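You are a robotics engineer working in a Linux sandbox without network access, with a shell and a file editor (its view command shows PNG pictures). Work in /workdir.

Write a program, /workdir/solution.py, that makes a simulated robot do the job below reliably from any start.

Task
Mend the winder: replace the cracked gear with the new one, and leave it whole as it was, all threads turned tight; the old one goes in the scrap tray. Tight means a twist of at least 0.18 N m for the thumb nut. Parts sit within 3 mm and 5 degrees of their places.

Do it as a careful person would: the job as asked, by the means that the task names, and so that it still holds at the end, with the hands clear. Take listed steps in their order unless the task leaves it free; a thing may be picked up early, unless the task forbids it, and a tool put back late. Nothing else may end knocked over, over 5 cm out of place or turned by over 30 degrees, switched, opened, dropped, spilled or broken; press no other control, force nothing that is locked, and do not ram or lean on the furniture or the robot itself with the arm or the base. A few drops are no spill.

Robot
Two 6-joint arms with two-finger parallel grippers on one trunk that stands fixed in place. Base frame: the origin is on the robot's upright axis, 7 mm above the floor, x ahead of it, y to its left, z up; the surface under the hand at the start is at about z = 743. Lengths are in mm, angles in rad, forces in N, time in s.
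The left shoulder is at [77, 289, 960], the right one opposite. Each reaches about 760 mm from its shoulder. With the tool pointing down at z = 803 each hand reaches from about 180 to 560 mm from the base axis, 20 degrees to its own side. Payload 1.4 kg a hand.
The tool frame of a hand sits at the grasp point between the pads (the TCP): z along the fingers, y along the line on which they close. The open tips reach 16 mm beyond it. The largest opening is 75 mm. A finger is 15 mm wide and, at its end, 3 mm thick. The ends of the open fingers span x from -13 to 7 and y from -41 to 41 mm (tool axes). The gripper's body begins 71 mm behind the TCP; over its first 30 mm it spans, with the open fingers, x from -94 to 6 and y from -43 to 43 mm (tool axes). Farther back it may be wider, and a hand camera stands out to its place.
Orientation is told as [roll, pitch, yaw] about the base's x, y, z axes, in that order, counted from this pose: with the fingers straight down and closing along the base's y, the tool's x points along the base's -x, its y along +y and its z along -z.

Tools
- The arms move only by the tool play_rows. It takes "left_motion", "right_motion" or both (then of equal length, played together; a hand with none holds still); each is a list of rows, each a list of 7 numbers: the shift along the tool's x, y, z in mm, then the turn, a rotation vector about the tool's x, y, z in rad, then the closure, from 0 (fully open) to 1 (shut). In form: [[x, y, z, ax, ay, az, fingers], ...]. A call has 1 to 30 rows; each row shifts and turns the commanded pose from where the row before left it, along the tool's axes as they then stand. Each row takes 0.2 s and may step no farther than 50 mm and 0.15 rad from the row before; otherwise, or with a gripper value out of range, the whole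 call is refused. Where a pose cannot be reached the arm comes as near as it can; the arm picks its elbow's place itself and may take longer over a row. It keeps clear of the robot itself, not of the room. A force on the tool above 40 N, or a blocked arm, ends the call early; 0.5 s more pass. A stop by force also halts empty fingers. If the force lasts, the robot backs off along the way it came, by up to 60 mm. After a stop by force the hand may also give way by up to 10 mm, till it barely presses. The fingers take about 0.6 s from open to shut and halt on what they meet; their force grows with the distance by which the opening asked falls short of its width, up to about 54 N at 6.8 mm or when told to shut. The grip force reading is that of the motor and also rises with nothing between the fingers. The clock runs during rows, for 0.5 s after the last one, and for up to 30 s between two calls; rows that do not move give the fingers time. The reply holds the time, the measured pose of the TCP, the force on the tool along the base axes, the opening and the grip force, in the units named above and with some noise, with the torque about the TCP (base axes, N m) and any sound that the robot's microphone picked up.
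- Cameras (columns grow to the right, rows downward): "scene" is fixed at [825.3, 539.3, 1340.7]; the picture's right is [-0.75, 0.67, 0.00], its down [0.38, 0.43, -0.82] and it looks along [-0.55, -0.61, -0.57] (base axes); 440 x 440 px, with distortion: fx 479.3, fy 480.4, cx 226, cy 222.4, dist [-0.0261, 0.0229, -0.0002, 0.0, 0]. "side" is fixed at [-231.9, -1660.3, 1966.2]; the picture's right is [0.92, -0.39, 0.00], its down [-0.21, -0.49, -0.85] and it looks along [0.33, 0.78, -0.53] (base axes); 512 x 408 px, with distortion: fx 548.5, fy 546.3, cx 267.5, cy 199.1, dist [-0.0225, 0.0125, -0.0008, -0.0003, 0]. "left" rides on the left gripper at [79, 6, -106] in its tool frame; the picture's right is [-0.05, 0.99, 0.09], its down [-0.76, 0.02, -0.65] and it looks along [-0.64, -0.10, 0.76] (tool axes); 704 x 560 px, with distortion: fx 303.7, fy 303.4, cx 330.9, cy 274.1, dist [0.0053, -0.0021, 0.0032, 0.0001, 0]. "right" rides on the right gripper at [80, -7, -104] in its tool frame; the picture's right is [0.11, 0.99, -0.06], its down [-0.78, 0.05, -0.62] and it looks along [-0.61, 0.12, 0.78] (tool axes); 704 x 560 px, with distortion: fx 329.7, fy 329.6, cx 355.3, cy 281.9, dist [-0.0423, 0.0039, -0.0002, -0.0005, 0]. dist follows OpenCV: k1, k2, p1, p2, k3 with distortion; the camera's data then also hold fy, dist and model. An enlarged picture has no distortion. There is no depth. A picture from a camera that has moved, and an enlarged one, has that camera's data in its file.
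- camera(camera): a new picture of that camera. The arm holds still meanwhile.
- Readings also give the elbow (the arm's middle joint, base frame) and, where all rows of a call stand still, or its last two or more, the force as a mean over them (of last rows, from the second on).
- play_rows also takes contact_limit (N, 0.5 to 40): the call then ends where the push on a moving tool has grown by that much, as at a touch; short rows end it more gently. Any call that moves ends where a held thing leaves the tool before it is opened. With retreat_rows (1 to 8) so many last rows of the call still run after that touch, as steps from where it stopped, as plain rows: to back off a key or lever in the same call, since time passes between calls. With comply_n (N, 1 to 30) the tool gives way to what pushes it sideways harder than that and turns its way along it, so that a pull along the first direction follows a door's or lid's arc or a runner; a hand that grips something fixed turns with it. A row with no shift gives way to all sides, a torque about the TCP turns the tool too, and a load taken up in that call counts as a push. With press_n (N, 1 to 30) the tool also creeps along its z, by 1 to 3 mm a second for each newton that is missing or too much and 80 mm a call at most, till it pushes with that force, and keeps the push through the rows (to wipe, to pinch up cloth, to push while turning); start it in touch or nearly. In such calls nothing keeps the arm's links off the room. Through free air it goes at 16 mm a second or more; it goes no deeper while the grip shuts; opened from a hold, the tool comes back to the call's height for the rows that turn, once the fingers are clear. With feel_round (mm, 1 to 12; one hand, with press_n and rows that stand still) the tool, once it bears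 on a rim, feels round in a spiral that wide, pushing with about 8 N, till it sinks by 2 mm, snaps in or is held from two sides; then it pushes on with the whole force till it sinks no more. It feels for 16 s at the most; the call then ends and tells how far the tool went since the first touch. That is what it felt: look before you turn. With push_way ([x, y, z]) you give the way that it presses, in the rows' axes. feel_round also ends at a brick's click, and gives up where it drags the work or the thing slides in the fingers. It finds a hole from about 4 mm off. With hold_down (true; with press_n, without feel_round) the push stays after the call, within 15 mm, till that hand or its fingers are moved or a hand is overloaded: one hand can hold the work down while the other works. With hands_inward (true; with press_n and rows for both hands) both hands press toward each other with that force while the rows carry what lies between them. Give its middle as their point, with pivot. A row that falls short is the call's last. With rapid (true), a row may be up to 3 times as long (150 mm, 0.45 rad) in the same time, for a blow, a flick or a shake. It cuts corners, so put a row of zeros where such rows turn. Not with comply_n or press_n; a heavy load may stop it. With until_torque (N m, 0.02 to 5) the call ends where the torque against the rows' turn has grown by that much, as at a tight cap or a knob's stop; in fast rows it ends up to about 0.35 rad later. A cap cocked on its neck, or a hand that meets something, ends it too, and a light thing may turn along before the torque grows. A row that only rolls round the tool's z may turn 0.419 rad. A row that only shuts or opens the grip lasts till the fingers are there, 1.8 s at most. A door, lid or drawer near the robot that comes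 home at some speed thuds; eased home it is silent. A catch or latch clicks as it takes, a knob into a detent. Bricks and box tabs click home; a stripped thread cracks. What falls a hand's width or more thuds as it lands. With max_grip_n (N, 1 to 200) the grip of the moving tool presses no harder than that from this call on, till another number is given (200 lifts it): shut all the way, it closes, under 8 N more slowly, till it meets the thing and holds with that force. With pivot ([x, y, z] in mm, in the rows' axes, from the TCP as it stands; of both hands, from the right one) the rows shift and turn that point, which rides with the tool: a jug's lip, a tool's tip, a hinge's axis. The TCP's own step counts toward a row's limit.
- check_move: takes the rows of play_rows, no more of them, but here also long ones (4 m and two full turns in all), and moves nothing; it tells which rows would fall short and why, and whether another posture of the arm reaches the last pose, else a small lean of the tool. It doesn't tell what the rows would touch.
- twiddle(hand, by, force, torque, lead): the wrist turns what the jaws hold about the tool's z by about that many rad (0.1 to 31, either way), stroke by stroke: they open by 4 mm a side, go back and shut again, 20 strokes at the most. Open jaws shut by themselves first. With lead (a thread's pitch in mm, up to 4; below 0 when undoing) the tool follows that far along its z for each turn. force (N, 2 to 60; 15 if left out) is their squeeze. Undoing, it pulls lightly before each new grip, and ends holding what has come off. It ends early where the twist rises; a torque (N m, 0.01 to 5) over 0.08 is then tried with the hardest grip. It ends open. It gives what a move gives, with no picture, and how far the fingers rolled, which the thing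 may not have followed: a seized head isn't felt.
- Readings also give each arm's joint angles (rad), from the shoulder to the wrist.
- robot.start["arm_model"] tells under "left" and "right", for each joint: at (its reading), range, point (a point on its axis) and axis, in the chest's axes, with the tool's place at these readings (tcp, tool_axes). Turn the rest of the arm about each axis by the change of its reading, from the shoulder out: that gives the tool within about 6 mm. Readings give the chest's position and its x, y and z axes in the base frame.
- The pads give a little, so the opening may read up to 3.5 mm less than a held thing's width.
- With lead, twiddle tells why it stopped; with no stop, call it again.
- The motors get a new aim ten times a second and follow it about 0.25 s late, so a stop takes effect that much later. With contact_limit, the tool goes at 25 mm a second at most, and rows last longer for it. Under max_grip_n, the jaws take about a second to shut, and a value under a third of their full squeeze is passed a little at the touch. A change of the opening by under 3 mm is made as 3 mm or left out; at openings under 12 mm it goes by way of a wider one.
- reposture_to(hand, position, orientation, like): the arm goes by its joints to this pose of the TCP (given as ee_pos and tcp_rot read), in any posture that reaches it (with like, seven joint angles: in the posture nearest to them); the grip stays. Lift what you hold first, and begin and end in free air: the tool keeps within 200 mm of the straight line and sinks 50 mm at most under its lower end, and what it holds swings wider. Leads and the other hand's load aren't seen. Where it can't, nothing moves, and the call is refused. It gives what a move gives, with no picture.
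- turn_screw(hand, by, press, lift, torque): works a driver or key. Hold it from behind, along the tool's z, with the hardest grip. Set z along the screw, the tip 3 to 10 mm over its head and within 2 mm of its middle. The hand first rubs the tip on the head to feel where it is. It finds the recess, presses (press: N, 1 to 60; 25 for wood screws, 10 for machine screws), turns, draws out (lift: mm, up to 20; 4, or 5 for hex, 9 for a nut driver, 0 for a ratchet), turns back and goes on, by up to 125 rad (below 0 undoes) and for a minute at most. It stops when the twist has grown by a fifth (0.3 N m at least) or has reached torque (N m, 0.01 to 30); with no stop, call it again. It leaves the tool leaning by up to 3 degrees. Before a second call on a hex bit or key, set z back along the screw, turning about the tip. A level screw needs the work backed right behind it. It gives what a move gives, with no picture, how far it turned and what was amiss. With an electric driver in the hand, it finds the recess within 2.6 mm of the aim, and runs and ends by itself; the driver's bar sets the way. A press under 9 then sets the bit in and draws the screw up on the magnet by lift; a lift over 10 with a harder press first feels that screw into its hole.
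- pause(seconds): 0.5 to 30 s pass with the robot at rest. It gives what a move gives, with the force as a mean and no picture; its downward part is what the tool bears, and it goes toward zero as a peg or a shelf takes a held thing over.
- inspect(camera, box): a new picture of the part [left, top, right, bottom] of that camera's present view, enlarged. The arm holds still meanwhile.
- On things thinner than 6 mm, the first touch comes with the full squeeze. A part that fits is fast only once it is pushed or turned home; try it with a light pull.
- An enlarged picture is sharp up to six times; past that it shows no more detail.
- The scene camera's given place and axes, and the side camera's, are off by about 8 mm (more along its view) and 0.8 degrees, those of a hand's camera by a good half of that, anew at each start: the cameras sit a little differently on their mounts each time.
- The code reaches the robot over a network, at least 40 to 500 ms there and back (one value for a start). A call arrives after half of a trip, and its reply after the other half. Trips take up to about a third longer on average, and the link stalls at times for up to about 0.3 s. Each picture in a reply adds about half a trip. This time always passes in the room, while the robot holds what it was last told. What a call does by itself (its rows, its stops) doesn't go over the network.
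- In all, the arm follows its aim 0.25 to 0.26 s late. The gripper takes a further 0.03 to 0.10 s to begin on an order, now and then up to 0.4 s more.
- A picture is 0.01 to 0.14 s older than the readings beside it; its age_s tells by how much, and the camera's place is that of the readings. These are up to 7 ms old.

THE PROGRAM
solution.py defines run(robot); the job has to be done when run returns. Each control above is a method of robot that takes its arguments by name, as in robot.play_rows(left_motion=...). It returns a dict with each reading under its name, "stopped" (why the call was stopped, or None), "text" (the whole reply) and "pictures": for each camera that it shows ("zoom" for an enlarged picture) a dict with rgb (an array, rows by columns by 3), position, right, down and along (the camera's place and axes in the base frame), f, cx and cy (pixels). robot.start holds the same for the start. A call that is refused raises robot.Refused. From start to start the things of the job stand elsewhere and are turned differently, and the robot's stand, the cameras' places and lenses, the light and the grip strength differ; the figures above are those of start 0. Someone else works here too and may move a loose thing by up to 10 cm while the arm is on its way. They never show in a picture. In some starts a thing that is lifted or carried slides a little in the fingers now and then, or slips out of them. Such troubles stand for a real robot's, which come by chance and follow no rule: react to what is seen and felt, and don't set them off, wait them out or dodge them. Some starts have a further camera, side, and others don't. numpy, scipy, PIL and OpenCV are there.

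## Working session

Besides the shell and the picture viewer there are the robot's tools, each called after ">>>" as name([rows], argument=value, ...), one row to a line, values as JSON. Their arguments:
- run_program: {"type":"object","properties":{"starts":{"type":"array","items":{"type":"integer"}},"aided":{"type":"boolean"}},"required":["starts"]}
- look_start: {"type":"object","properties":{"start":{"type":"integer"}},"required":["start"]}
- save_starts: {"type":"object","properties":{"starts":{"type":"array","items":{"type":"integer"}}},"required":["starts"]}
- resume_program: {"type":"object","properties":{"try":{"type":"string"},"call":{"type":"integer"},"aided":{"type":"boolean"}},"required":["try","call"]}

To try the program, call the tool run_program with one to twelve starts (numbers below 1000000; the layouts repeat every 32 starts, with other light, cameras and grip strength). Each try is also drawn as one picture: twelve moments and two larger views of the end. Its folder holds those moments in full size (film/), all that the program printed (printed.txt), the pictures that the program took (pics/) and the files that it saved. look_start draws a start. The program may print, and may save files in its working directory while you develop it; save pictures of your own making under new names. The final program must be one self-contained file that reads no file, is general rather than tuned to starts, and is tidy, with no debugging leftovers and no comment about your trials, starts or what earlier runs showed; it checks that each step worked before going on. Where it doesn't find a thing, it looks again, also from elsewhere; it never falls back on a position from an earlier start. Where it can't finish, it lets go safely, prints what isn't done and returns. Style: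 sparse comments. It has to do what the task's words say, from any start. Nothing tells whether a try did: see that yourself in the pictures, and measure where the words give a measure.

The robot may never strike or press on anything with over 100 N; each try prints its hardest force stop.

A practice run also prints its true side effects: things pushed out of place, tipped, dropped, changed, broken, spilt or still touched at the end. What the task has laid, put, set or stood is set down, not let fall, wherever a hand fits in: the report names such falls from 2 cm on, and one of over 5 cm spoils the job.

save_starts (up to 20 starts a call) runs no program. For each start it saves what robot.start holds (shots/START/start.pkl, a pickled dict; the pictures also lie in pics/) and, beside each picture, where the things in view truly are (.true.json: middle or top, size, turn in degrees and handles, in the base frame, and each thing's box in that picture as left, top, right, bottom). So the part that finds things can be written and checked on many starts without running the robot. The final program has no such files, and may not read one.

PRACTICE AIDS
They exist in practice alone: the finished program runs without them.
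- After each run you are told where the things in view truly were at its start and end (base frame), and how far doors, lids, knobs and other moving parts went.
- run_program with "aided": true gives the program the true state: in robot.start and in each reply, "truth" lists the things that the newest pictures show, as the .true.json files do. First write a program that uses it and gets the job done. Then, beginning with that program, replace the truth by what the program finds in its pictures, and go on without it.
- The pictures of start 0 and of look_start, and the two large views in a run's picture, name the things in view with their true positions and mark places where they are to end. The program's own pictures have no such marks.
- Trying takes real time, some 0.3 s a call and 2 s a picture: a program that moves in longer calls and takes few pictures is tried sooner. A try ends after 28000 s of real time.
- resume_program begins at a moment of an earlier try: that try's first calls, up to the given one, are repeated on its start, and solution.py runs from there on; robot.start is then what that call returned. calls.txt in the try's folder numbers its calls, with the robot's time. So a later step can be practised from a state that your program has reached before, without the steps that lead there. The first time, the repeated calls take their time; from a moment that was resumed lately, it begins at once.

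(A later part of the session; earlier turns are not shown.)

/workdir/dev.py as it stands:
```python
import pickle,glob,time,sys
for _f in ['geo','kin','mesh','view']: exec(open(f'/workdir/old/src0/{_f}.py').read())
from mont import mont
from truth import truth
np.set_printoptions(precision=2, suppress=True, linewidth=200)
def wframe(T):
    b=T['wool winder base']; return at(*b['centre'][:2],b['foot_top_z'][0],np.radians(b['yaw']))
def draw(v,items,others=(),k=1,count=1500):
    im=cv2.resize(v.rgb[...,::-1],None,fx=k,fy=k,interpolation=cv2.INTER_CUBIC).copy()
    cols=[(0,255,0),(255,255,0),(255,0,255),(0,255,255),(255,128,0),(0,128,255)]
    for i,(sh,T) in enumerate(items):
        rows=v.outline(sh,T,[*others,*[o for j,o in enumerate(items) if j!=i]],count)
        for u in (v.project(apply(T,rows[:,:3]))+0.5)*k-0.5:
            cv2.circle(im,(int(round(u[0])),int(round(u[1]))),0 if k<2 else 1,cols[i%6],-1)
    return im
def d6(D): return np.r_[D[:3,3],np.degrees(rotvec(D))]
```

```bash
cd /workdir && cat src/search.py
```

```text
def grid(xs, ys):
    return [at(x, y) for x in xs for y in ys]


def spun(poses, step, span=2 * np.pi):
    return [T @ at(yaw=a) for T in poses for a in np.linspace(0, span, int(np.ceil(span / step)), endpoint=False)]


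def attitudes(count=130):
    return [at(yaw=2.4 * k) @ pose(rot([0, np.arccos(1 - (2 * k + 1) / count), 0])) for k in range(count)]


def ground(view, P):
    """Log colours at these points of the camera's frame, and which of them are in sight."""
    uv = view.project(P).astype(np.float32)
    free = cv2.remap(view.free, uv[..., 0], uv[..., 1], cv2.INTER_LINEAR)
    return np.log(view.colours(uv) + 20), (free > 0.99) & (P[..., 2] > 50)


def clutter(view, eye, table):
    """Which cells of the table are in sight, and on which something seems to lie."""
    colours, seen = ground(view, apply(eye, Terrain.points(table)))
    contrast = cv2.morphologyEx(colours, cv2.MORPH_GRADIENT, np.ones((3, 3))).max(2)
    return seen, cv2.morphologyEx((seen & (contrast > 0.16)).astype(np.uint8), cv2.MORPH_CLOSE, np.ones((9, 9))) > 0


class Search(Planner):
    """Finds the winder, the free table, and things that aren't where they were."""

    def stand_over(self, hand, point, height=200, back=130, turn=0.0, reach=500):
        self.use(hand)
        x, y, _ = point - hand.chain.foot
        swing = np.arctan2(y, x)
        p = apply(at(*hand.chain.foot[:2], point[2] + height, swing), (np.clip(np.hypot(x, y) - back, 210, reach), 0, 0))
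        self.travel(hand, tool(p, swing + turn, 0.05), True)

    def get_sight(self, hand, point, radius):
        P = apply(inv(hand.camera), point + np.c_[circle(radius, n=8), np.zeros(8)])
        if np.any(np.abs(P[:, :2]) > P[:, 2:] * (1.0, 0.8)) or P[:, 2].mean() > 380:
            self.stand_over(hand, point, 150, 30)

    def lookouts(self, *points):
        for stand in ((150, 20, 0), (190, 120, 0.7), (190, 120, -0.7), (170, -50, 0)):
            for rank in range(2):
                for point in points:
                    hands = [h for h in self.hands if h.held] or self.hands
                    for hand in sorted(hands, key=lambda h: np.linalg.norm(point - h.chain.foot))[rank:rank + 1]:
                        if rank == 0 or np.linalg.norm((point - hand.chain.foot)[:2]) < 600:
                            self.stand_over(hand, point, *stand)
                            yield hand

    def spot_winder(self, hand):
        view, was = hand.picture(), self.base.pose
        view.blank(self.hiders(hand, *[t for t in self.things if t is not hand.held]))
        places = [at(z=self.table) @ T for T in grid(range(280, 660, 110), range(-390, 400, 130))]
        for T in self.scan(hand, view, winder_sketch(), spun(places, 0.14), 75, 2, keep=8):
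            self.move_winder(T)
            score, shift, *_ = self.match_winder(hand, view, self.base.middle, np.r_[[20] * 3, [0.05] * 3])
            T = hand.camera @ shift @ inv(hand.camera) @ T
            if was is None:
                T = nudge(T, np.r_[0, 0, 0, np.cross(T[:3, 2], (0, 0, 1))], apply(hand.pose, hand.chain.wrist))
            self.move_winder(at(*T[:2, 3], (T if was is None else was)[2, 3], yaw_of(T)))
            if score > FAIR and self.look(hand, self.base):
                return True
        self.move_winder(was)
        return False

    def square_up(self, hand, gear):
        """Of the turns that look alike at the teeth, takes the one that fits the gear's square."""
        view, eye = hand.picture(gear.middle, 36), inv(hand.camera)
        guesses = [Guess(gear.shape[2:], eye @ gear.pose @ at(yaw=k * np.pi / 7), [0.5, 0.5, 0.5, 0.005, 0.005, 0.005],
                         about=(0, 0, 28)) for k in range(-3, 4)]
        for guess in guesses:
            refine(view, [guess], eye[:3, :3], self.hiders(hand, gear), reaches=(8, 4))
        scores = [g.score for g in guesses]
        log("square", np.array(scores))
        if max(scores) > GOOD:
            gear.pose = gear.pose @ at(yaw=(np.argmax(scores) - 3) * np.pi / 7)

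    def spot_in_hand(self, hand):
        """Finds a part that has slid far in the fingers."""
        thing, pad = hand.held, apply(hand.pose, (0, 0, 10))
        view = hand.picture(thing.middle - (0, 0, 10), thing.radius + 35)
        slid = [nudge(at(z=-down) @ thing.pose, np.r_[0, 0, 0, turn * hand.pose[:3, 1]], pad)
                for down in np.arange(0, thing.high[2] / 2, 7) for turn in np.arange(-6, 7) * 0.12]
        score, T = self.match(hand, view, thing, slid, 15, 0.3)
        log("IN HAND", score, gap(T, thing.pose) * DEG)
        if score > FAIR:
            thing.pose, hand.grip = T, inv(hand.pose) @ T
        return score > FAIR and self.look(hand, thing)

    def ways_to_lie(self, thing, place):
        span = {self.old: np.pi / 7, self.new: np.pi / 7, self.nut: 0.1}.get(thing, thing.period)
        wide = (-45, 0, 45) if thing.radius > 70 else (0,)
        on_winder = thing.askew and np.all(np.abs(apply(inv(self.base.pose), place)[:2]) < (170, 120))
        poses = [at(*place[:2], self.table + z) @ T for T in grid(wide, wide) for z in ((0, 20, 40) if on_winder else (0,))]
        ways = spun(poses, 0.14, span)
        if thing.askew and thing.neck:
            turns = spun(attitudes(), 0.35, 0.1 if thing is self.cone else span)
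            ways += [T @ at(z=20) @ R @ at(*-thing.centre) for T in poses[:2] for R in turns]
        return ways

    def recognise(self, hand, thing, place):
        self.get_sight(hand, place, 0)
        view, was = hand.picture(place, thing.radius + 55), thing.pose
        view.blank(self.hiders(hand, thing, *[t for t in self.things if thing.askew and (t.seated or t is self.tray)]))
        score, thing.pose = self.match(hand, view, thing, self.ways_to_lie(thing, place), 35 if thing.radius > 70 else 65, 0.3)
        if score > FAIR:
            self.get_sight(hand, thing.middle, thing.radius)
            view = hand.picture(thing.middle, thing.radius + 25)
            score, thing.pose = self.match(hand, view, thing, [thing.pose], 25, 0.0)
            yellowed = view.warmth().colours(view.project(apply(inv(hand.camera), [[thing.middle]]))).mean() > 170
            twin = thing in (self.old, self.new) and yellowed != (thing is self.old)
            log("recognise", thing.name, round(score, 2), yellowed, rel_str(self, thing))
            if score > (GOOD + 0.17 if thing is self.tray else GOOD) and not twin:
                self.size_up(hand, thing)
                return True
        thing.pose = was
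        return False

    def size_up(self, hand, thing):
        """Notes how a thing lies that has just been found."""
        if thing.askew and tilt_of(thing.pose) < 0.15 and abs(thing.pose[2, 3] - self.table) < 8:
            self.level(hand, thing)
        thing.fallen = bool(thing.askew and thing.neck and tilt_of(thing.pose) > 0.6)
        if thing is self.new and not thing.askew:
            self.square_up(hand, thing)

    def level(self, hand, thing):
        """Takes the thing as standing flat on the table, if that fits the picture."""
        found, eye = thing.pose, hand.camera[:3, 3]
        ray = found[:3, 3] - eye
        thing.pose, thing.askew = at(*eye + ray * (self.table - eye[2]) / ray[2], yaw_of(found)), False
        if thing is self.bridge and tilt_of(found) > 0.04 or not self.look(hand, thing):
            thing.pose, thing.askew = found, True

    def sweep(self, hand, thing, view):
        """Takes a close look at what lies unexplained on the table, the nearest first."""
        near = (self.base if thing.pose is None else thing).middle
        view = copy(view)
        view.blank(self.hiders(hand, thing))
        spots = Terrain.points(self.table)[clutter(view, inv(hand.camera), self.table)[1] & self.top]
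        reach = np.min([np.linalg.norm((spots - h.chain.foot)[:, :2], axis=1) for h in self.hands], 0)
        spots = spots[(np.linalg.norm(spots - near, axis=1) < 420) & (reach < 700)]
        for _ in range(5):
            close = []
            while len(spots) and np.sum(close) < thing.radius * 2.5:
                spots = np.delete(spots, np.flatnonzero(close), 0)
                first = spots[np.argsort(np.linalg.norm(spots - near, axis=1))[:1]]
                close = np.linalg.norm(spots - first, axis=1) < min(2 * thing.radius, 130)
            if not len(spots):
                break
            if self.recognise(hand, thing, spots[close].mean(0)):
                return True
            spots = spots[~close]
        return False

    def rummage(self, hand, thing):
        """Looks below where a part was last, then on the table, then on the winder and in the tray."""
        nooks = [*apply(self.base.pose, [(-80, 0, 0), (0, 0, 0), (80, 0, 0)]), self.tray.pose[:3, 3]]
        nooks.sort(key=lambda p: np.linalg.norm(p - thing.middle))
        return (self.recognise(hand, thing, np.r_[thing.middle[:2], self.table + 10]) or self.sweep(hand, thing, hand.picture())
                or any(self.recognise(hand, thing, place) for place in nooks))

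    def find(self, thing):
        sides = apply(self.base.pose, [(230, 30, 0), (-230, 30, 0)])
        for k, hand in enumerate(self.lookouts(*(sides if thing.pose is None else [np.r_[thing.middle[:2], self.table]]))):
            thing.askew |= k > 1 and thing in self.parts and thing.pose is not None
            if thing is self.base:
                found = self.look(hand, thing) or self.spot_winder(hand)
            elif thing.askew:
                self.look(hand, self.base)
                found = self.rummage(hand, thing)
            else:
                self.look(hand, self.base)
                found = thing.pose is not None and self.look(hand, thing, reach=20) or self.sweep(hand, thing, hand.picture())
            if found:
                thing.lost = False
                return
        raise Trouble(f"the {thing.name} can't be found")

    def take_stock(self, *points):
        """Makes sure that nobody has moved the loose things round these points."""
        for thing in filter(self.stands, [self.tray, *self.parts]):
            if np.linalg.norm((points - thing.middle)[:, :2], axis=1).min() < 150 + thing.radius:
                was, hands = thing.pose, sorted(self.hands, key=lambda h: np.linalg.norm(h.pose[:3, 3] - thing.middle))
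                eyes = chain((h for h in hands if self.in_sight(h, thing)), islice(self.lookouts(thing.middle), 1))
                seen = any(self.look(hand, thing, reach=20) for hand in eyes)
                thing.pose = was
                if not seen:
                    raise Mishap(f"the {thing.name} isn't where it was", thing)

    def overview(self, hand):
        """Adds a whole picture to what is known of the table and of the leaflet that stands on it."""
        view, bench = hand.picture(), self.base.pose
        view.blank(self.hiders(hand, self.leaflet))
        self.overviews.append((view, inv(hand.camera)))
        starts = [bench @ T @ at(yaw=a) for T in grid((-100, 0, 100), (100, 180, 260)) for a in np.linspace(-0.5, 0.5, 17)]
        card = Thing("card", self.leaflet.shape[:1])
        for T in self.scan(hand, view, card.shape, starts, 65, keep=3):
            self.sheets.append(self.match(hand, view, card, [T], 12, 0.5))
        votes = [s + sum(t ** 3 for t, B in self.sheets if np.linalg.norm(gap(A, B)[:2]) < 20) for s, A in self.sheets]
        if max(votes, default=0) > GOOD:
            T = self.sheets[np.argmax(votes)][1]
            self.leaflet.pose = at(*T[:2, 3], self.table, yaw_of(T))
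        self.map_table()
        return view

    def table_edge(self):
        """The line nearest to the winder along which the colour steps in all overviews, as a frame."""
        y, x = np.mgrid[-60:-330:-2, -400:401:8]
        frames = [self.base.pose @ at(yaw=a) for a in np.arange(-0.6, 0.6, 0.009)]
        votes = 0
        for view, eye in self.overviews:
            lines = []
            for T in frames:
                colours, seen = ground(view, apply(eye @ T, np.dstack([x, y, 0 * x])))
                seen = seen[4:] & seen[:-4]
                steps = np.clip(colours[4:] - colours[:-4], -0.12, 0.12) * seen[..., None]
                lines.append(np.linalg.norm(steps.sum(1), axis=1) / (seen.sum(1) + 25))
            votes = votes + cv2.dilate(np.array(lines), np.ones((3, 3)))
        first = np.argmax(votes.max(0) >= 0.75 * votes.max())
        votes[:, first + 4:] = 0
        turn, row = np.unravel_index(votes.argmax(), votes.shape)
        return frames[turn] @ at(y=y[row + 2, 0])

    def map_table(self):
        cells = Terrain.points(self.table)
        self.top = apply(inv(self.table_edge()), cells)[..., 1] > 8
        bare = np.zeros_like(self.top)
        for view, eye in self.overviews:
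            seen, busy = clutter(view, eye, self.table)
            bare |= cv2.erode((seen & ~busy).astype(np.uint8), np.ones((5, 5))) > 0
        labels = cv2.connectedComponents((bare & self.top).astype(np.uint8), connectivity=4)[1]
        beside = np.all(np.abs(apply(inv(self.base.pose), cells)[..., :2]) < (150, 90), 2)
        self.bare = np.isin(labels, labels[beside & (labels > 0)])

    def survey(self):
        for hand in self.hands:
            self.check_mount(hand)
            hand.open(3)
        if not any(self.spot_winder(hand) for hand in chain(self.hands, self.first_lookouts())):
            raise Trouble("the winder can't be found")
        for hand in self.hands:
            if self.look(hand, self.base):
                self.overview(hand)
        for hand, side in zip(self.hands, (-1, 1)):
            self.stand_over(hand, apply(self.base.pose, (side * 170, 20, 0)), back=90, reach=440)
            hand.feel_friction()
            self.look(hand, self.base)
            view = self.overview(hand)
            for thing in (self.tray, self.new):
                thing.lost = thing.pose is None and not self.sweep(hand, thing, view)

    def first_lookouts(self):
        for ahead, turn in ((60, 0.5), (0, -1.0), (50, 0.5)):
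            for hand in self.hands:
                self.travel(hand, nudge(hand.pose, np.array([ahead, 0, 0, 0, 0, turn])))
                yield hand
```

```bash
cd /workdir && cat src/job.py
```

```text
PITCH = 1.25
GRIP = 40
TIGHT = 0.18


class Job(Search):
    def watch(self, hand, thing):
        point = apply(thing.pose, (0, 0, min(thing.high[2] / 2, 25)))
        if not (self.look(hand, thing, point) or self.look(hand, thing, point, 2 * thing.radius + 30, 20)
                or thing is hand.held and self.spot_in_hand(hand)):
            raise Mishap(f"the {thing.name} isn't seen", None if thing.seated or thing is hand.held else thing)

    def reach_for(self, hand, thing, grasp, *onward):
        def hover():
            self.use(hand)
            hand.closure = 1 - thing.jaws.opening / 75
            self.travel(hand, thing.pose @ grasp, True)

        hover()
        self.take_stock(thing.middle, *onward)
        hover()
        self.travel(hand, thing.pose @ grasp)
        self.close_in(hand, thing, grasp)

    def close_in(self, hand, thing, grasp, slack=1.5):
        for k in range(6):
            self.watch(hand, thing)
            miss = gap(hand.pose, thing.pose @ grasp)
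            log("reach miss", miss * DEG)
            if max(np.linalg.norm(miss[:2]), abs(miss[2])) < slack + 0.15 * k * k:
                return
            hand.settle(thing.pose @ grasp, max(miss[2], 12), learn=True)
        hand.balked.append(thing.pose @ grasp)
        raise Mishap(f"the fingers don't get round the {thing.name}")

    def grasp(self, hand, thing, force):
        if not -5 < hand.shut(force) - thing.jaws.width < 4:
            hand.open(thing.jaws.opening)
            hand.balked.append(hand.pose)
            raise Mishap(f"the fingers missed the {thing.name}")

    def take(self, hand, thing):
        hand.held, hand.grip, thing.seated = thing, inv(hand.pose) @ thing.pose, False

    def lift(self, hand, height):
        goal = at(z=height) @ hand.pose
        for pull in (0, 4, 10, 18, 26):
            hand.glide(goal, 4, pull=pull)
            log("lift", pull, gap(goal, hand.pose) * DEG)
            if gap(goal, hand.pose)[2] < 12:
                return
        thing = hand.held
        hand.glide(at(z=-height) @ goal, 4)
        self.release(hand)
        raise Mishap(f"the {thing.name} doesn't come free")

    def pick(self, thing, plan):
        thing.jaws = plan.jaws
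        self.reach_for(plan.hand, thing, plan.grasp, plan.goal[:3, 3])
        self.grasp(plan.hand, thing, GRIP)
        self.take(plan.hand, thing)
        self.lift(plan.hand, 18 + thing.depth * (thing.bottom(thing.pose) > self.table + 15))
        self.watch(plan.hand, thing)
        if thing is self.new and not thing.fallen:
            self.square_up(plan.hand, thing)
            self.take(plan.hand, thing)

    def release(self, hand):
        thing, hand.held = hand.held, None
        hand.relax()
        hand.open(thing.jaws.opening)

    def set_down(self, hand, goal):
        thing = hand.held
        self.travel(hand, goal @ inv(hand.grip))
        self.watch(hand, thing)
        hand.settle(at(z=1) @ goal @ inv(hand.grip), gap(thing.pose, goal)[2], push=5)
        log("set down", gap(thing.pose, goal) * DEG)
        self.watch(hand, thing)
        if gap(thing.pose, goal)[2] > 6:
            self.bare = self.bare & (Terrain([thing], 0, 10).grid == 0)
            raise Mishap(f"something is in the way of the {thing.name}")
        self.release(hand)
        thing.pose = at(*thing.pose[:2, 3], thing.bottom(thing.pose), yaw_of(thing.pose))
        thing.askew = thing.fallen = False
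        if tilt_of(goal) > thing.steady:
            thing.pose, thing.askew, thing.fallen = goal, True, True
        self.travel(hand, hand.pose)
        self.watch(hand, thing)

    def scrap(self, hand, goal):
        place = inv(self.tray.pose) @ goal
        self.travel(hand, goal @ inv(hand.grip))
        self.watch(hand, self.tray)
        self.set_down(hand, self.tray.pose @ place)

    def seat_near(self, thing, T):
        if thing is self.nut:
            return at(*(self.base.pose @ thing.seat)[:3, 3], yaw_of(T))
        return min(self.seats(thing), key=lambda seat: abs(yaw_of(inv(seat) @ T)))

    def line_up(self, hand, goal, height):
        """Comes down to this height over the seat until the held part arrives true. Returns the tool's aim."""
        thing, free = hand.held, height > hand.held.depth
        for k in range(6 if free else 3):
            target = at(z=height) @ self.seat_near(thing, goal)
            hand.settle(target @ inv(hand.grip), 12 if free else 3, learn=free)
            self.watch(hand, thing)
            target = at(z=height) @ self.seat_near(thing, goal)
            miss = gap(thing.pose, target)
            log("line up", miss * DEG, (hand.friction * 1e3).round(), (hand.bias * 1e3).round())
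            if np.linalg.norm(miss * (1, 1, 0.2, 20, 20, max(thing.high[0], 20) * bool(thing.period))) < 0.8 + 0.1 * k:
                break
        return target @ inv(hand.grip)

    def started(self, hand, goal):
        thing = hand.held
        hand.loosen(thing.middle, 0.3, 0.002)
        self.watch(hand, thing)
        miss = gap(thing.pose, self.seat_near(thing, goal))
        log("START ON", thing.name, miss * DEG, hand.reading("ft_force"))
        sunk, aside = (0.3, 1.6) if thing is self.nut else (3, 2)
        return miss[2] < thing.depth - sunk and np.linalg.norm(miss[:2]) < aside

    def start_on(self, hand, goal):
        """Gets the held part started on its shaft, feeling round for it if it lands beside."""
        thing, k = hand.held, np.linspace(0, 1, 49)[1:, None]
        spiral = 9 * np.minimum(k / 0.8, (1 - k) / 0.2) * np.tile(circle(1, n=8), (6, 1))
        for _ in range(3):
            self.travel(hand, self.seat_near(thing, goal) @ inv(hand.grip))
            self.watch(hand, thing)
            aim = self.line_up(hand, goal, thing.depth + 3)
            hand.settle(aim, 12, min(14, thing.depth + 2))
            if self.started(hand, goal):
                return
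            hand.follow([at(x, y, -4) @ aim for x, y in spiral], pull=-3)
            if self.started(hand, goal):
                return
        raise Mishap(f"the {thing.name} doesn't go on")

    def push_home(self, hand, goal):
        thing = hand.held
        for push, turn in ((0, 0), (3, 0.04), (3, -0.04), (6, 0.1), (6, -0.1), (12, 0.05), (20, -0.05)):
            seat = self.seat_near(thing, goal)
            turn *= 0.2 if thing is self.bridge else 1
            hand.glide(seat @ at(z=-5, yaw=turn) @ inv(hand.grip), 3, pull=-push)
            hand.loosen(thing.middle, 0.3, 0.002)
            self.watch(hand, thing)
            log("push home", push, turn, gap(thing.pose, seat) * DEG, hand.reading("ft_force"))
            if gap(thing.pose, seat)[2] < 1.5:
                return
        self.lift(hand, thing.depth + 18 - gap(thing.pose, seat)[2])
        raise Mishap(f"the {thing.name} doesn't go home")

    def fit(self, hand, goal):
        thing = hand.held
        self.start_on(hand, goal)
        if thing is self.new:
            self.line_up(hand, goal, 13)
        self.push_home(hand, goal)
        self.release(hand)
        self.travel(hand, hand.pose)
        thing.pose, thing.askew = self.seat_near(thing, goal), False
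        seen = self.look(hand, thing) or self.look(hand, thing, radius=2 * thing.radius + 30)
        seat = self.seat_near(thing, goal)
        log("FITTED", thing.name, gap(thing.pose, seat) * DEG)
        if not seen or np.linalg.norm(gap(thing.pose, seat)[:3]) > 2.5:
            thing.askew = True
            raise Mishap(f"the {thing.name} doesn't sit right", None if seen else thing)
        thing.pose, thing.seated = at(*seat[:3, 3], yaw_of(thing.pose)), True

    def move(self, thing, plan):
        if plan.hand.held is not thing:
            self.pick(thing, plan)
        self.set_down(plan.hand, plan.goal)

    def parking(self, thing):
        """A plan to stand the thing on the table; what is held already may be let go at a slight tilt."""
        tilts = [(0, 0), *circle(0.25, n=8)] if self.holder(thing) else [(0, 0)]
        return next((p for tilt in tilts for p in self.spots(thing, stance=pose(rot([*tilt, 0])))), None)

    def park(self, thing):
        for _ in range(3):
            plan = self.parking(thing)
            if plan:
                return self.move(thing, plan)
            self.make_room(thing, [])
        raise Trouble(f"there is no room for the {thing.name}")

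    def set_upright(self, thing):
        """Tips a fallen part up as far as the hand can, or else lays it so that it can."""
        for _ in range(4):
            tilt, R = tilt_of(thing.pose), thing.pose[:3, :3]
            rests = [*np.arange(0, thing.steady, 0.18), min(tilt, 2.15)]
            turns = [pose(rot(unit(np.cross(R[:, 2], (0, 0, 1))) * (tilt - rest)) @ R) for rest in rests]
            plan = next((p for T in turns for p in self.spots(thing, stance=T)), None)
            log("upright", tilt, plan and (tilt_of(plan.goal), tilt_of(plan.grasp @ pose(DOWN))))
            if plan:
                self.move(thing, plan)
            else:
                self.make_room(thing, [])
            if not thing.fallen:
                return
        raise Trouble(f"the {thing.name} can't be stood up")

    def make_room(self, thing, goals):
        """Stands elsewhere the part that is most in the way of this one."""
        def ways(other):
            with self.without(other):
                holds = self.holds(thing)
                return bool(self.direct(thing, goals, holds)), bool(self.parking(thing)), len(holds)

        other = thing if self.holder(thing) else max([thing, *filter(self.stands, self.parts)], key=ways)
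        plan = self.parking(other)
        if not plan:
            raise Trouble(f"there is no room to move the {thing.name}")
        self.move(other, plan)

    def bring(self, thing, goals, put):
        """Takes the thing to one of the goals, by way of the table if no one grasp serves."""
        for _ in range(7):
            plan = self.direct(thing, goals, self.holds(thing))
            if plan and plan.hand.held is thing:
                return put(plan.hand, plan.goal)
            if plan:
                self.pick(thing, plan)
                continue
            spots = self.spots(thing, (thing.pose[:3, 3] + goals[0][:3, 3]) / 2)
            stop = next((p for p in spots if self.direct(thing, goals, self.options(thing, p.goal))), None)
            if stop:
                self.move(thing, stop)
            elif plan := self.direct(thing, goals, self.holds(thing, True)):
                self.pick(thing, plan)
            else:
                self.make_room(thing, goals)
        raise Trouble(f"the {thing.name} doesn't get within reach of its place")

    def take_off(self, thing):
        if thing is self.nut and thing.seated:
            self.unscrew()
        if not self.stands(thing):
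            self.park(thing)

    def scrap_old(self):
        if not self.scrapped():
            self.bring(self.old, [self.tray.pose @ at(z=TRAY_FLOOR, yaw=k * np.pi / 4) for k in range(8)], self.scrap)
        if not self.scrapped():
            raise Mishap("the cracked gear isn't in the tray")

    def refit(self, thing):
        self.bring(thing, self.seats(thing), self.fit)

    def nut_height(self):
        return gap(self.nut.pose, self.base.pose @ self.nut.seat)[2]

    def turn_nut(self, hand, angle, pace=0.13, pitch=PITCH, **how):
        """Takes the hand round the stud, along the thread. Tells whether it went all the way."""
        start, axis = hand.pose, apply(self.base.pose, self.nut.seat[:3, 3])
        step = np.array([0, 0, pitch / (2 * np.pi), 0, 0, 1])
        done = hand.follow([nudge(start, a * step, axis) for a in np.linspace(0, angle, int(abs(angle) / pace) + 2)[1:]], **how)
        log("turn", round(angle, 2), done, gap(hand.pose, start)[:3], round(yaw_of(hand.pose @ inv(start)), 3), hand.reading("ft_torque"), hand.reading("ft_force"))
        hand.loosen(axis, 0.3, 0.003)
        return done

    def wind_back(self, hand, grasp, end):
        """Opens and goes back round the nut for a new stroke."""
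        hand.open(46)
        if hand.adrift:
            hand.regain_aim()
        self.turn_nut(hand, end - yaw_of(inv(self.nut.pose) @ hand.pose @ inv(grasp)), 0.14, 0)
        self.close_in(hand, self.nut, at(yaw=end) @ grasp, 2.2)

    def comes_off(self, hand):
        """Tries the thumb nut with a light pull."""
        start = hand.pose
        hand.glide(at(z=12) @ start, 4)
        log("pull", gap(hand.pose, start) * DEG)
        off = gap(hand.pose, start)[2] > 4
        hand.relax()
        return off

    def unscrew(self):
        nut = self.nut
        hand, grasp, low, high = self.stroke()
        log("stroke", hand.side, low, high, tilt_of(grasp @ pose(DOWN)))
        self.reach_for(hand, nut, at(yaw=low) @ grasp)
        for _ in range(int(70 / (high - low))):
            self.grasp(hand, nut, GRIP)
            self.turn_nut(hand, high - low)
            nut.pose = nut.pose @ at(z=PITCH * (high - low) / (2 * np.pi))
            hand.grip = inv(hand.pose) @ nut.pose
            if self.nut_height() > 6.3 and self.comes_off(hand):
                hand.held, nut.seated = nut, False
                hand.glide(at(z=14) @ hand.pose, 4)
                return self.watch(hand, nut)
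            self.wind_back(hand, grasp, low)
        raise Trouble("the thumb nut doesn't come off")

    def start_nut(self, hand, _):
        nut = self.nut
        _, grasp, low, high = self.stroke()
        hand.grip = inv(grasp)
        self.start_on(hand, self.base.pose @ nut.seat @ at(yaw=high))
        self.turn_nut(hand, low - high, pull=-2)
        if not self.started(hand, nut.pose) or self.nut_height() > 7.3 and self.comes_off(hand):
            raise Mishap("the thumb nut doesn't take the thread")
        self.release(hand)
        nut.pose, nut.seated, nut.askew = self.base.pose @ nut.seat @ at(z=self.nut_height()), True, False

    def twist(self, hand, steps, press=0.0, limit=np.inf):
        """Turns the hand on round the stud in small steps, up to a limit of the twist. Returns the twist."""
        start, axis, twists = hand.pose, self.nut.pose[:3, 3], [0.0]
        while len(twists) <= steps and np.mean(twists[-3:]) < limit:
            goal = nudge(start, np.r_[0, 0, 0, 0, 0, -0.015 * len(twists)], axis)
            hand.play([hand.joints(goal) + hand.lead(0, -press)] * 3)
            twists.append(hand.reading("ft_torque")[2])
        log("TWIST", np.array(twists), round(yaw_of(hand.pose @ inv(start)), 3), gap(hand.pose, start)[:3], hand.reading("ft_force"))
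        return np.mean(twists[-3:])

    def tighten(self, hand):
        """Tells whether the twist, less that of the empty hand, got well past the mark. The press keeps the winder still."""
        idle = max(self.twist(hand, 8), 0.05)
        self.grasp(hand, self.nut, 200)
        twist = self.twist(hand, 30, 10, idle + 1.9 * TIGHT) - idle
        hand.relax()
        hand.loosen(self.nut.middle, 1, 0.03)
        return twist > 1.4 * TIGHT

    def screw_on(self):
        nut = self.nut
        if not nut.seated:
            self.bring(nut, self.seats(nut), self.start_nut)
        hand, grasp, low, high = self.stroke()
        self.reach_for(hand, nut, at(yaw=high) @ grasp)
        for _ in range(int(70 / (high - low)) + 3):
            self.grasp(hand, nut, 10)
            snug = not self.turn_nut(hand, low - high, pull=-1, until_torque=0.1)
            self.wind_back(hand, grasp, np.clip(0.3, low + 0.3, high) if snug else high)
            log("NUT HEIGHT", self.nut_height())
            if snug:
                tight = self.nut_height() < 1.5 and self.tighten(hand)
                self.wind_back(hand, grasp, high)
                if tight:
                    return
        raise Trouble("the thumb nut doesn't come tight")

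    def check_all(self):
        self.take_stock(self.tray.middle)
        self.scrap_old()
        for thing in (self.nut, self.bridge, self.crank, self.cone):
            eyes = chain((h for h in self.hands if self.in_sight(h, thing)), self.lookouts(self.base.middle))
            if not any(self.look(hand, thing) for hand in eyes):
                raise Trouble(f"the {thing.name} isn't seen in its place")

    def clear_hands(self):
        for hand in self.hands:
            if hand.held:
                self.park(hand.held)
            elif hand.closure == 1:
                hand.relax()
                hand.open(hand.reading("width") + 20)
        for hand in self.hands:
            self.rest(hand)

    def let_go(self):
        """Lowers what a hand still holds until it rests on something, and opens."""
        for hand in self.hands:
            if hand.held:
                hand.glide(at(z=self.table - 5 - hand.held.pose[2, 3]) @ hand.pose, contact_limit=12)
                self.release(hand)
                hand.glide(at(z=90) @ hand.pose)

    def persist(self, step, *things):
        for tries_left in range(6, -1, -1):
            try:
                for thing in self.things:
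                    if thing.lost:
                        self.find(thing)
                for thing in self.parts:
                    if thing.fallen and not (thing is self.old and self.scrapped()):
                        self.set_upright(thing)
                return step(*things)
            except (Mishap, self.robot.Refused) as mishap:
                log("MISHAP", mishap)
                if not tries_left:
                    raise Trouble(mishap) from mishap

    def steps(self):
        return [("find the winder", self.survey),
                ("take off the cone", self.take_off, self.cone),
                ("take off the crank", self.take_off, self.crank),
                ("take off the thumb nut", self.take_off, self.nut),
                ("take off the bridge", self.take_off, self.bridge),
                ("put the cracked gear in the scrap tray", self.scrap_old),
                ("fit the new gear", self.refit, self.new),
                ("put back the bridge", self.refit, self.bridge),
                ("screw on the thumb nut", self.screw_on),
                ("put back the crank", self.refit, self.crank),
                ("put back the cone", self.refit, self.cone),
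                ("check the work", self.check_all),
                ("take the hands clear", self.clear_hands)]


def run(robot):
    job = Job(robot)
    steps = job.steps()
    for k, (_, *step) in enumerate(steps):
        try:
            job.persist(*step)
        except Trouble as trouble:
            print(f"Stopped because {trouble}. Not done: {', '.join(name for name, *_ in steps[k:-1])}.")
            for way_out in (job.clear_hands, job.let_go):
                with suppress(Trouble, robot.Refused):
                    way_out()
            return
    print("The winder is mended and the cracked gear lies in the scrap tray.")
```

```bash
cd /workdir && cat src/dev.py lib.py exp/full.py exp/drop.py sum.sh; ls runs | tail -30
```

```text
import pickle, time, os
np.set_printoptions(precision=2, suppress=True, linewidth=200)
DEG = np.array([1, 1, 1, 57.3, 57.3, 57.3])
LOG = open('log.txt', 'w')
ST = dict(call=0, truth={}, t0=time.time())
def log(*a): print(' '.join(' '.join(map(str, (f"[{ST['call']}]", *a))).split()).replace('[ ', '['), file=LOG, flush=True)
def d6(D): return np.r_[D[:3, 3], np.degrees(rotvec(D))]
NAMES = {'winder': 'wool winder base', 'bridge': 'gear bridge', 'cone': 'winding cone'}
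class Spy:
    def __init__(s, r):
        s.r = r; s.start = r.start; s.Refused = r.Refused; s.note(r.start)
    def note(s, rep):
        for t in rep.get('truth') or []:
            if 'centre' in t: ST['truth'][t['name']] = dict(t, call=ST['call'])
    def __getattr__(s, name):
        def f(**k):
            ST['call'] += 1
            rep = getattr(s.r, name)(**k); s.note(rep); ST['t'] = rep.get('t', ST.get('t'))
            for p in (rep.get('pictures') or {}).values(): ST['pic'] = p
            extra = [l for l in rep['text'].split('\n') if l and not l.startswith(('t:', 'left_', 'right_', 'chest', 'left joints allow', 'right joints allow'))]
            if any('left the tool' in l for l in extra): log('SLIP', ST['t'])
            if extra and name not in ('inspect', 'camera'): log('   TEXT', name, extra)
            return rep
        return f
def true_pose(name):
    t = ST['truth'][NAMES.get(name, name)]
    return at(*t['centre'][:2], t['foot_top_z'][0], np.radians(t['yaw']))
def rel_str(job, thing, old=False):
    P = inv(job.base.pose) @ thing.pose
    s = f"{P[:3, 3].round(1)} y{np.degrees(yaw_of(P)):.1f} t{np.degrees(tilt_of(P)):.1f}"
    t = ST['truth'].get(NAMES.get(thing.name, thing.name))
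    if t and (old or t['call'] == ST['call']) and 'wool winder base' in ST['truth']:
        Q = inv(true_pose('winder')) @ true_pose(thing.name) @ at(y=-97 * (thing.name == 'leaflet')) if thing is not job.base else true_pose('winder')
        s += f" TRUE {Q[:3, 3].round().astype(int)} y{np.degrees(yaw_of(Q)):.0f} t{t['tilt']}"
    return s
def pstr(T): return f"{T[:3, 3].round(1)} yaw {np.degrees(yaw_of(T)):.1f} tilt {np.degrees(tilt_of(T)):.1f}"
def snap(job, hand, tag=''):
    with open('snaps.pkl', 'ab') as f:
        pickle.dump(dict(call=ST['call'], tag=tag, side=hand.side, camera=hand.camera, mount=hand.mount, width=float(hand.reading('width')),
                         q=hand.q, errors=hand.errors, cov=hand.cov, held=hand.held and hand.held.name, grip=hand.grip,
                         poses={t.name: t.pose for t in job.known()}, seated=[t.name for t in job.known() if t.seated],
                         flags={t.name: (t.lost, t.askew, t.fallen) for t in job.things}, truth={k: v for k, v in ST['truth'].items()}), f)
def wrap_method(cls, name, after):
    old = getattr(cls, name)
    def f(self, *a, **k):
        r = old(self, *a, **k); after(self, r, *a, **k); return r
    setattr(cls, name, f)
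def _look(self, r, hand, thing, *a, **k):
    snap(self, hand, thing.name)
    log('LOOK', hand.side, thing.name, r, ST.pop('w', ''), ST.pop('m', ''), rel_str(self, thing))
wrap_method(Sight, 'look', _look)
def _mw(self, r, hand, view, point, doubt):
    c = hand.camera
    ST['w'] = f"W {r[0]:.2f} {(gap(c @ inv(r[1]) @ inv(c) @ pose(p=point), pose(p=point)) * DEG).round(1)}"
wrap_method(Sight, 'match_winder', _mw)
def _m(self, r, hand, view, thing, starts, *a, **k): ST['m'] = f"M {r[0]:.2f} {(gap(r[1], starts[0]) * DEG).round(1)}"
wrap_method(Sight, 'match', _m)
def _r(self, r, hand, thing, place): snap(self, hand, 'rec ' + thing.name); log('REC', thing.name, r, apply(inv(self.base.pose), place).round(), ST.pop('m', '')[:6], round(time.time() - ST['t0']))
wrap_method(Search, 'recognise', _r)
def checkpoint(job, tag):
    st = dict(call=ST['call'], truth=ST['truth'], extra={k: v for k, v in job.__dict__.items() if isinstance(v, (np.ndarray, float, int))},
              hands=[{k: (v.name if k == 'held' and v else v) for k, v in h.__dict__.items() if k not in ('robot', 'reply', 'chain', 'lens')} for h in job.hands],
              chains=[h.chain.__dict__ for h in job.hands], lens=[dict(f=h.lens.f, cx=h.lens.c[0], cy=h.lens.c[1], right=[1, 0, 0], down=[0, 1, 0], along=[0, 0, 1], position=[0, 0, 0]) for h in job.hands],
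              things={t.name: (t.pose, t.seated, t.lost, t.askew, t.fallen) for t in job.things})
    pickle.dump(st, open(f"ck_{ST['call']}.pkl", 'wb')); log('CHECKPOINT', tag, round(time.time() - ST['t0']), ST.get('t'))
def resume(robot):
    import base64, zlib
    st = pickle.loads(zlib.decompress(base64.b64decode(STATE))); ST['call'], ST['truth'] = st['call'], st['truth']
    def init(self, robot, side):
        i = side == 'right'; self.__dict__.update(st['hands'][i]); self.robot, self.reply = robot, robot.start
        self.chain = Chain.__new__(Chain); self.chain.__dict__.update(st['chains'][i]); self.lens = View(dict(st['lens'][i], rgb=np.zeros((560, 704, 3))))
    Hand.__init__ = init
    job = Job(Spy(robot)); job.__dict__.update(st['extra'])
    rep = job.robot.pause(seconds=0.5)
    for t in job.things:
        t.pose, t.seated, t.lost, t.askew, t.fallen = (*st['things'][t.name], False, False)[:5]
        for h in job.hands:
            h.reply = rep
            if h.held == t.name: h.held = t
    return job
import pickle,glob,time,sys,os
for _f in ['geo','kin','mesh','view','shapes','hand','things','sight','plan','search','job']:
    if os.path.exists(f'/workdir/src/{_f}.py'): exec(compile(open(f'/workdir/src/{_f}.py').read(),f'/workdir/src/{_f}.py','exec'))
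from mont import mont
log=rel_str=lambda *a:None
DEG=np.array([1,1,1,57.3,57.3,57.3])
from truth import truth
np.set_printoptions(precision=2, suppress=True, linewidth=200)
def wframe(T):
    b=T['wool winder base']; return at(*b['centre'][:2],b['foot_top_z'][0],np.radians(b['yaw']))
def draw(v,items,others=(),k=1,count=1000):
    im=cv2.resize(v.rgb[...,::-1],None,fx=k,fy=k,interpolation=cv2.INTER_CUBIC).copy()
    cols=[(0,255,0),(255,255,0),(255,0,255),(0,255,255),(255,128,0),(0,128,255)]
    for i,(sh,T) in enumerate(items):
        rows=v.outline(sh,T,[*others,*[o for j,o in enumerate(items) if j!=i]],count)
        for u in (v.project(apply(T,rows[:,:3]))+0.5)*k-0.5:
            cv2.circle(im,(int(round(u[0])),int(round(u[1]))),0 if k<2 else 1,cols[i%6],-1)
    return im
def d6(D): return np.r_[D[:3,3],np.degrees(rotvec(D))]
import json
from PIL import Image
def rundir(n,st=None):
    return sorted(glob.glob(f'/workdir/runs/{int(n):03d}_*' if st is None else f'/workdir/runs/{int(n):03d}_start{st}'))[0]
def snaps(d):
    out=[]
    with open(d+'/snaps.pkl','rb') as f:
        while True:
            try: out.append(pickle.load(f))
            except EOFError: return out
def loadpic(d,call):
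    C=[int(l.split()[0]) for l in open(d+'/calls.txt') if l.split()[-1] in('inspect','camera')]
    F=sorted([f for f in glob.glob(d+'/pics/*.png') if not os.path.basename(f).startswith('000')],key=lambda f:int(os.path.basename(f).split('_')[0]))
    f=F[C.index(call)-len(C)];p=json.load(open(f[:-3]+'json'));p['rgb']=np.array(Image.open(f).convert('RGB'));return p
class _R: pass
def bench(st=0,cls=None):
    r=_R();r.start=pickle.load(open(f'/workdir/shots/{st}/start.pkl','rb'));return (cls or Job)(r)
def restore(B,s):
    h=B.hands[s['side']=='right']
    for o in B.hands: o.held=None
    h.mount,h.q,h.errors,h.cov,h.grip=s['mount'],s['q'],s['errors'].copy(),s['cov'].copy(),s['grip'];h.reply={h.side+'_width':s['width']}
    for t in B.things:
        t.pose=s['poses'].get(t.name);t.seated=t.name in s['seated']
        t.lost,t.askew,t.fallen=s.get('flags',{}).get(t.name,(False,)*3)
        if t.name==s['held']: h.held=t
    return h
def overlay(d,s,B,k=1):
    v=View(loadpic(d,s['call']));eye=inv(s['camera'])
    items=[(t.shape,eye@s['poses'][t.name]) for t in B.things if t.name in s['poses'] and any(x.drawn for x in t.shape)]+[(finger_shape(s['width']),inv(s['mount']))]
    im=draw(v,items,k=k,count=250);cv2.putText(im,f"{s['call']} {s['tag']}",(5,20),0,.7,(0,255,255),2);return im
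def from_ck(n,st,last=True):
    "bench restored from a run's last checkpoint and last snaps"
    d=rundir(n,st);B=bench(st%32);f=max(glob.glob(d+'/ck_*.pkl'),key=lambda f:int(f.split('_')[-1][:-4]));c=pickle.load(open(f,'rb'))
    B.__dict__.update(c['extra'])
    for h,x,ch in zip(B.hands,c['hands'],c['chains']): h.__dict__.update(x);h.held=None;h.chain.__dict__.update(ch)
    for s in snaps(d):
        if last is True or s['call']<=last: restore(B,s)
    return B
import traceback
def run(robot):
    job = resume(robot) if 'STATE' in globals() else Job(Spy(robot))
    try:
        for k, (name, *step) in enumerate(job.steps()):
            if k < getattr(job, 'done', 0): continue
            job.persist(*step); job.done = k + 1; checkpoint(job, name)
        log('ALL DONE')
    except Exception: log('FAILED', traceback.format_exc()[-500:])
SALT, CHANCE = 0, 0.4
_take, _follow = Job.take, Hand.follow
def take(self, hand, thing):
    first = hand.held is not thing
    _take(self, hand, thing)
    if 'rng' not in ST: ST['rng'] = np.random.default_rng(int(abs(self.base.pose[:3, 3]).sum() * 100) + SALT)
    if first and not thing.askew and ST.get('last') is not thing and ST['rng'].random() < CHANCE: ST['drop'] = ST['rng'].uniform(20, 150)
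    elif first: ST.pop('drop', 0)
    ST['last'] = thing
def follow(self, poses, *a, **k):
    if self.held and 'drop' in ST:
        d = np.cumsum(np.linalg.norm(np.diff([T[:3, 3] for T in [self.pose, *poses]], axis=0), axis=1))
        if d[-1] > ST['drop']:
            n = int(np.searchsorted(d, ST.pop('drop'))) + 1
            _follow(self, poses[:n], *a, **k); log('DEV DROP', self.held.name)
            self.open(self.reading('width') + 8); self.play([self.q + self.bias] * 4); self.shut(40); poses = poses[n - 1:]
        else: ST['drop'] -= d[-1]
    return _follow(self, poses, *a, **k)
Job.take, Hand.follow = take, follow
#!/bin/bash
# sum.sh run : one short report per start
for d in /workdir/runs/$(printf %03d $1)_*; do echo "== $(basename $d): $(grep CHECKPOINT $d/log.txt | tail -1 | cut -c1-80)"; grep -E "MISHAP|ALL DONE|upright" $d/log.txt | cut -c1-120 | head -${2:-8}; grep FAILED $d/log.txt | tail -c 130; done
021_start33
021_start38
021_start39
021_start4
021_start45
021_start46
021_start47
021_start5
022_start45
023_start12
023_start34
023_start35
023_start39
023_start40
023_start41
023_start42
023_start45
024_start65
024_start66
024_start68
024_start69
024_start70
024_start71
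024_start72
024_start73
024_start74
024_start76
024_start77
024_start79
025_start2
```

```bash
cd /workdir && grep -nE "^\[(52[5-9]|53[0-9])\]" runs/024_start71/log.txt | cut -c1-220 | head -20; echo; grep -nE "^\[(26[5-9]|27[0-9])\]" runs/024_start65/log.txt | cut -c1-220 | head -20; cat exp/mc.py | head -120
```

```text
382:[525] LOOK right cone True M 0.68 [-1. 0.9 -0.3 0. 0. -0.8] [-146.9 105. -0.7] y6.5 t0.1 TRUE [-145 105 0] y7 t0
383:[525] reach miss [1.23 -1.72 -0.84 -0.11 0.11 0.49]
384:[527] LOOK right cone True M 0.68 [1. -0.4 0.5 -0. 0. 0.9] [-145.9 105.3 -0.2] y7.4 t0.1 TRUE [-145 105 0] y7 t0
385:[527] reach miss [-0.87 0.67 -1.11 -0.19 0.03 -0.99]
386:[529] lift 0 [0.88 0.45 1.97 0.31 -0.27 -0.09]
387:[530] LOOK right cone True M 0.64 [-0.6 0.3 -0.1 -0. -0.1 0.7] [-147.1 104. 15.7] y8.0 t0.6 TRUE [-147 104 15] y7 t0
388:[532] LOOK right cone False W 0.59 [-0.8 2.7 1.3 0.2 0.1 0.1] M 0.13 [-4.6 -2.3 -5.2 0.5 0.7 -1.7] [47.7 18.4 77.8] y0.6 t3.9 TRUE [52 28 41] y-10 t10
389:[533] LOOK right cone False W 0.60 [0.4 0.1 -0.2 0.1 0.2 -0.1] M 0.19 [-3.5 -2.2 -1.7 -1.7 3.3 1.8] [47.8 18.6 77.7] y0.6 t3.9 TRUE [52 28 41] y-10 t10
390:[533] MISHAP the cone isn't seen
391:[535] LOOK right cone False W 0.58 [-0.2 0.1 0.5 -0. 0.1 -0. ] M 0.13 [-4.5 -2. -4.8 0.9 0.4 -1.1] [47.9 18.4 77.8] y0.5 t3.9 TRUE [52 28 41] y-10 t10
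392:[536] LOOK right cone False W 0.58 [0.3 0.2 -0.2 0. 0.2 0. ] M 0.18 [-3.9 -2.2 -1.7 -1.8 3.5 1.6] [47.9 18.6 77.7] y0.5 t3.9 TRUE [52 28 41] y-10 t10
393:[536] MISHAP the cone isn't seen
394:[538] LOOK right cone False W 0.58 [-0.3 -0.1 0. -0.1 0.1 -0.1] M 0.15 [-4.9 -2.6 -5.2 0.4 0.9 -3.7] [48. 18.3 77.9] y0.5 t3.8 TRUE [52 28 41] y-10 t10
395:[539] LOOK right cone False W 0.60 [0.4 0.1 -0.3 0. 0.2 0. ] M 0.19 [-1.6 -0.8 -2. -1.4 2.6 0.8] [48.1 18.5 77.7] y0.5 t3.9 TRUE [52 28 41] y-10 t10
396:[539] MISHAP the cone isn't seen

169:[266] LOOK right new gear True W 0.66 [0.1 -2.1 1.1 -0. -0.2 -0.3] M 0.69 [-0.2 -0. 0.2 0.2 0.5 -0. ] [62. 0.2 52.4] y-0.1 t0.4 TRUE [61 0 52] y0 t1
170:[266] line up [2.99 -6.37 19.41 -0.03 -0.43 -0.65] [12. 47. 11. 18. 19. 19.] [8. -2. -8. 1. 2. 6.]
171:[268] LOOK right new gear True W 0.65 [0.2 0.8 0.2 0.1 -0.1 0.1] M 0.41 [-3.1 -2.1 2.1 -4.5 7.4 -0.1] [57.1 6.1 53.2] y0.6 t7.0 TRUE [55 9 45] y1 t13
172:[268] line up [6.44 0.51 20.23 -4.34 5.44 0.14] [11. 52. 15. 22. 20. 20.] [7. 3. -4. -3. 3. 7.]
173:[270] LOOK right new gear False W 0.62 [-0. 0.4 -0.4 0.3 -0.1 0.1] M 0.15 [4.5 3.6 2.3 -0.3 -0.3 3.8] [57.1 22.8 47.5] y1.3 t4.6 TRUE [56 22 36] y2 t22
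174:[271] LOOK right new gear False W 0.64 [0. 0.1 -0. 0.1 -0.1 -0.1] M 0.21 [3. 1.7 1.3 -1.3 0.4 -0.6] [57. 22.9 47.5] y1.2 t4.7 TRUE [57 22 36] y2 t22
175:[271] MISHAP the new gear isn't seen
176:[274] LOOK right new gear False W 0.64 [-0.2 -1.6 -0.3 0. 0.1 -0.2] M 0.18 [2.1 1.1 1.6 -1.7 0.3 2. ] [53.3 -6.5 58.8] y1.0 t0.9 TRUE [53 -6 47] y2 t25
177:[275] LOOK right new gear False W 0.71 [-0. 0.1 -0. 0.1 0.1 0. ] M 0.21 [-0.8 -0.6 2.2 -1.4 2.4 -0.6] [53.3 -6.5 58.8] y1.0 t0.9 TRUE [53 -6 47] y2 t25
178:[275] MISHAP the new gear isn't seen
179:[277] LOOK right new gear False W 0.62 [-0.4 0.6 -0.5 0.1 0. 0.1] M 0.29 [-1.8 -1.4 3.2 -1.4 1.7 -0.4] [49.7 -2.5 55.3] y0.9 t1.0 TRUE [50 -2 45] y1 t20
180:[278] LOOK right new gear False W 0.71 [0.1 0.2 -0.1 0. 0. -0.1] M 0.32 [-1.1 -0.9 2.9 -1.4 1.7 -0.3] [49.6 -2.3 55.2] y0.9 t1.1 TRUE [50 -2 45] y1 t20
181:[278] MISHAP the new gear isn't seen
# offline Monte Carlo of the planner: mixed layouts, things moved at random.  mc.py x first last [chance]
from lib import *
SCENES=[]
for d in sorted(glob.glob('/workdir/runs/02[13]_*')+glob.glob('/workdir/runs/019_*')):
    F=sorted(glob.glob(d+'/ck_*.pkl'),key=lambda f:int(f.split('_')[-1][:-4]))
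    if F and int(d.split('start')[-1])%32 not in [s for s,_ in SCENES]: SCENES.append((int(d.split('start')[-1])%32,F[0]))
def warp(m,D):
    M=np.c_[D[:2,:2],(D[:2,:2]@(0,-900)+D[:2,3]+(0,900))/2]
    return cv2.warpAffine(m.astype(np.uint8),M,m.shape[::-1],flags=cv2.INTER_NEAREST,borderMode=cv2.BORDER_REPLICATE)>0
def scene(seed):
    rng=np.random.default_rng(seed)
    while True:
        st,f=SCENES[seed%len(SCENES)];c=pickle.load(open(f,'rb'));B=bench(st)
        if c['things']['new gear'][0] is None or c['things']['scrap tray'][0] is None: seed+=1;continue
        W=c['things']['winder'][0];D=nudge(np.eye(4),np.r_[rng.normal(0,(25,45)),0,0,0,rng.normal(0,0.12)],W[:3,3])
        for t in B.things:
            T=c['things'][t.name][0];t.pose=None if T is None else D@T
        for h,x in zip(B.hands,c['hands']): h.errors=x['errors']
        B.top,B.bare=warp(c['extra']['top'],D),warp(c['extra']['bare'],D)
        if not 355<B.base.pose[0,3]<520 or B.top[450,90]: continue
        far=[np.linalg.norm((t.pose[:3,3]-h.chain.foot)[:2]) for t,h in zip((B.tray,B.new),B.hands)]
        if max(far)<610 and min(B.tray.pose[0,3],B.new.pose[0,3])>230: return B,rng,st
def shove(B,thing,rng):
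    ter=Terrain(B.known(thing),B.table,6)
    for _ in range(100):
        a=rng.uniform(0,7);T=at(*rng.uniform(50,100)*np.array([np.cos(a),np.sin(a)]))@thing.pose
        P=apply(T,thing.points);u,v=Terrain.cells(P).T
        if ter.grid[v,u].max()<B.table+1 and B.top[v,u].all(): thing.pose=T;return True
def simulate(seed,chance):
    B,rng,st=scene(seed);t0=time.time();out=[f'{seed} s{st}'];left=[3]
    def desc(p): return f"{p.hand.side[0]}{np.degrees(tilt_of(p.grasp@pose(DOWN))):.0f}"
    def pick(thing,plan):
        if left[0] and B.stands(thing) and rng.random()<chance and shove(B,thing,rng):
            left[0]-=1;out.append('MOVE '+thing.name[:5]);raise Mishap('moved')
        out.append(thing.name[:5]+' '+desc(plan));plan.hand.held=thing;thing.seated=False;plan.hand.grip=inv(plan.grasp)
        if hasattr(plan,'jaws'):
            thing.jaws=plan.jaws
            if plan.jaws!=thing.handles[0].jaws(): out[-1]+=f'*{plan.jaws[0]}'
    def put(hand,goal,seated=False):
        t=hand.held
        if tilt_of(goal)>.1: out.append('TILT');goal=at(*goal[:2,3],B.table,yaw_of(goal))
        t.pose=goal;t.seated=seated;hand.held=None
    def unscrew():
        B.ready_nut() if hasattr(B,'ready_nut') else None
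        h,g,lo,hi=B.stroke();out.append(f'stroke {h.side[0]} {hi-lo:.1f}');h.held=B.nut;h.grip=inv(at(yaw=hi)@g);B.nut.seated=False
    def screw_on():
        B.bring(B.nut,B.seats(B.nut),B.start_nut);h,g,lo,hi=B.stroke();out.append(f'stroke {h.side[0]} {hi-lo:.1f}')
    B.pick=pick;B.set_down=B.scrap=put;B.fit=B.start_nut=lambda h,g:put(h,g,True);B.unscrew=unscrew;B.screw_on=screw_on
    B.robot.Refused=ZeroDivisionError
    try:
        for name,*step in B.steps()[1:-2]: B.persist(*step)
    except Trouble as e: out.append('!!!'+str(e));picture(B,f'/tmp/mc{seed}.png')
    print(' | '.join(out),f't{time.time()-t0:.0f}',flush=True)
    return B
def picture(B,f):
    im=np.dstack([B.bare*120+B.top*60]*3).astype(np.uint8)
    for k,t in enumerate(B.known()):
        u,v=Terrain.cells(apply(t.pose,t.points)).T;im[v,u]=[(0,0,255),(0,255,0),(255,0,0),(0,255,255),(255,0,255),(255,255,0)][k%6]
    for h in B.hands: cv2.circle(im,tuple(int(x) for x in Terrain.cells(h.chain.foot)),5,(255,255,255),-1)
    im=np.ascontiguousarray(im.transpose(1,0,2)[380:20:-1,700:150:-1]);cv2.putText(im,f[5:-4],(5,20),0,.7,(0,255,255),2);cv2.imwrite(f,im)
if len(sys.argv)>3:
    for seed in range(int(sys.argv[2]),int(sys.argv[3])): simulate(seed,float(sys.argv[4]))
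```

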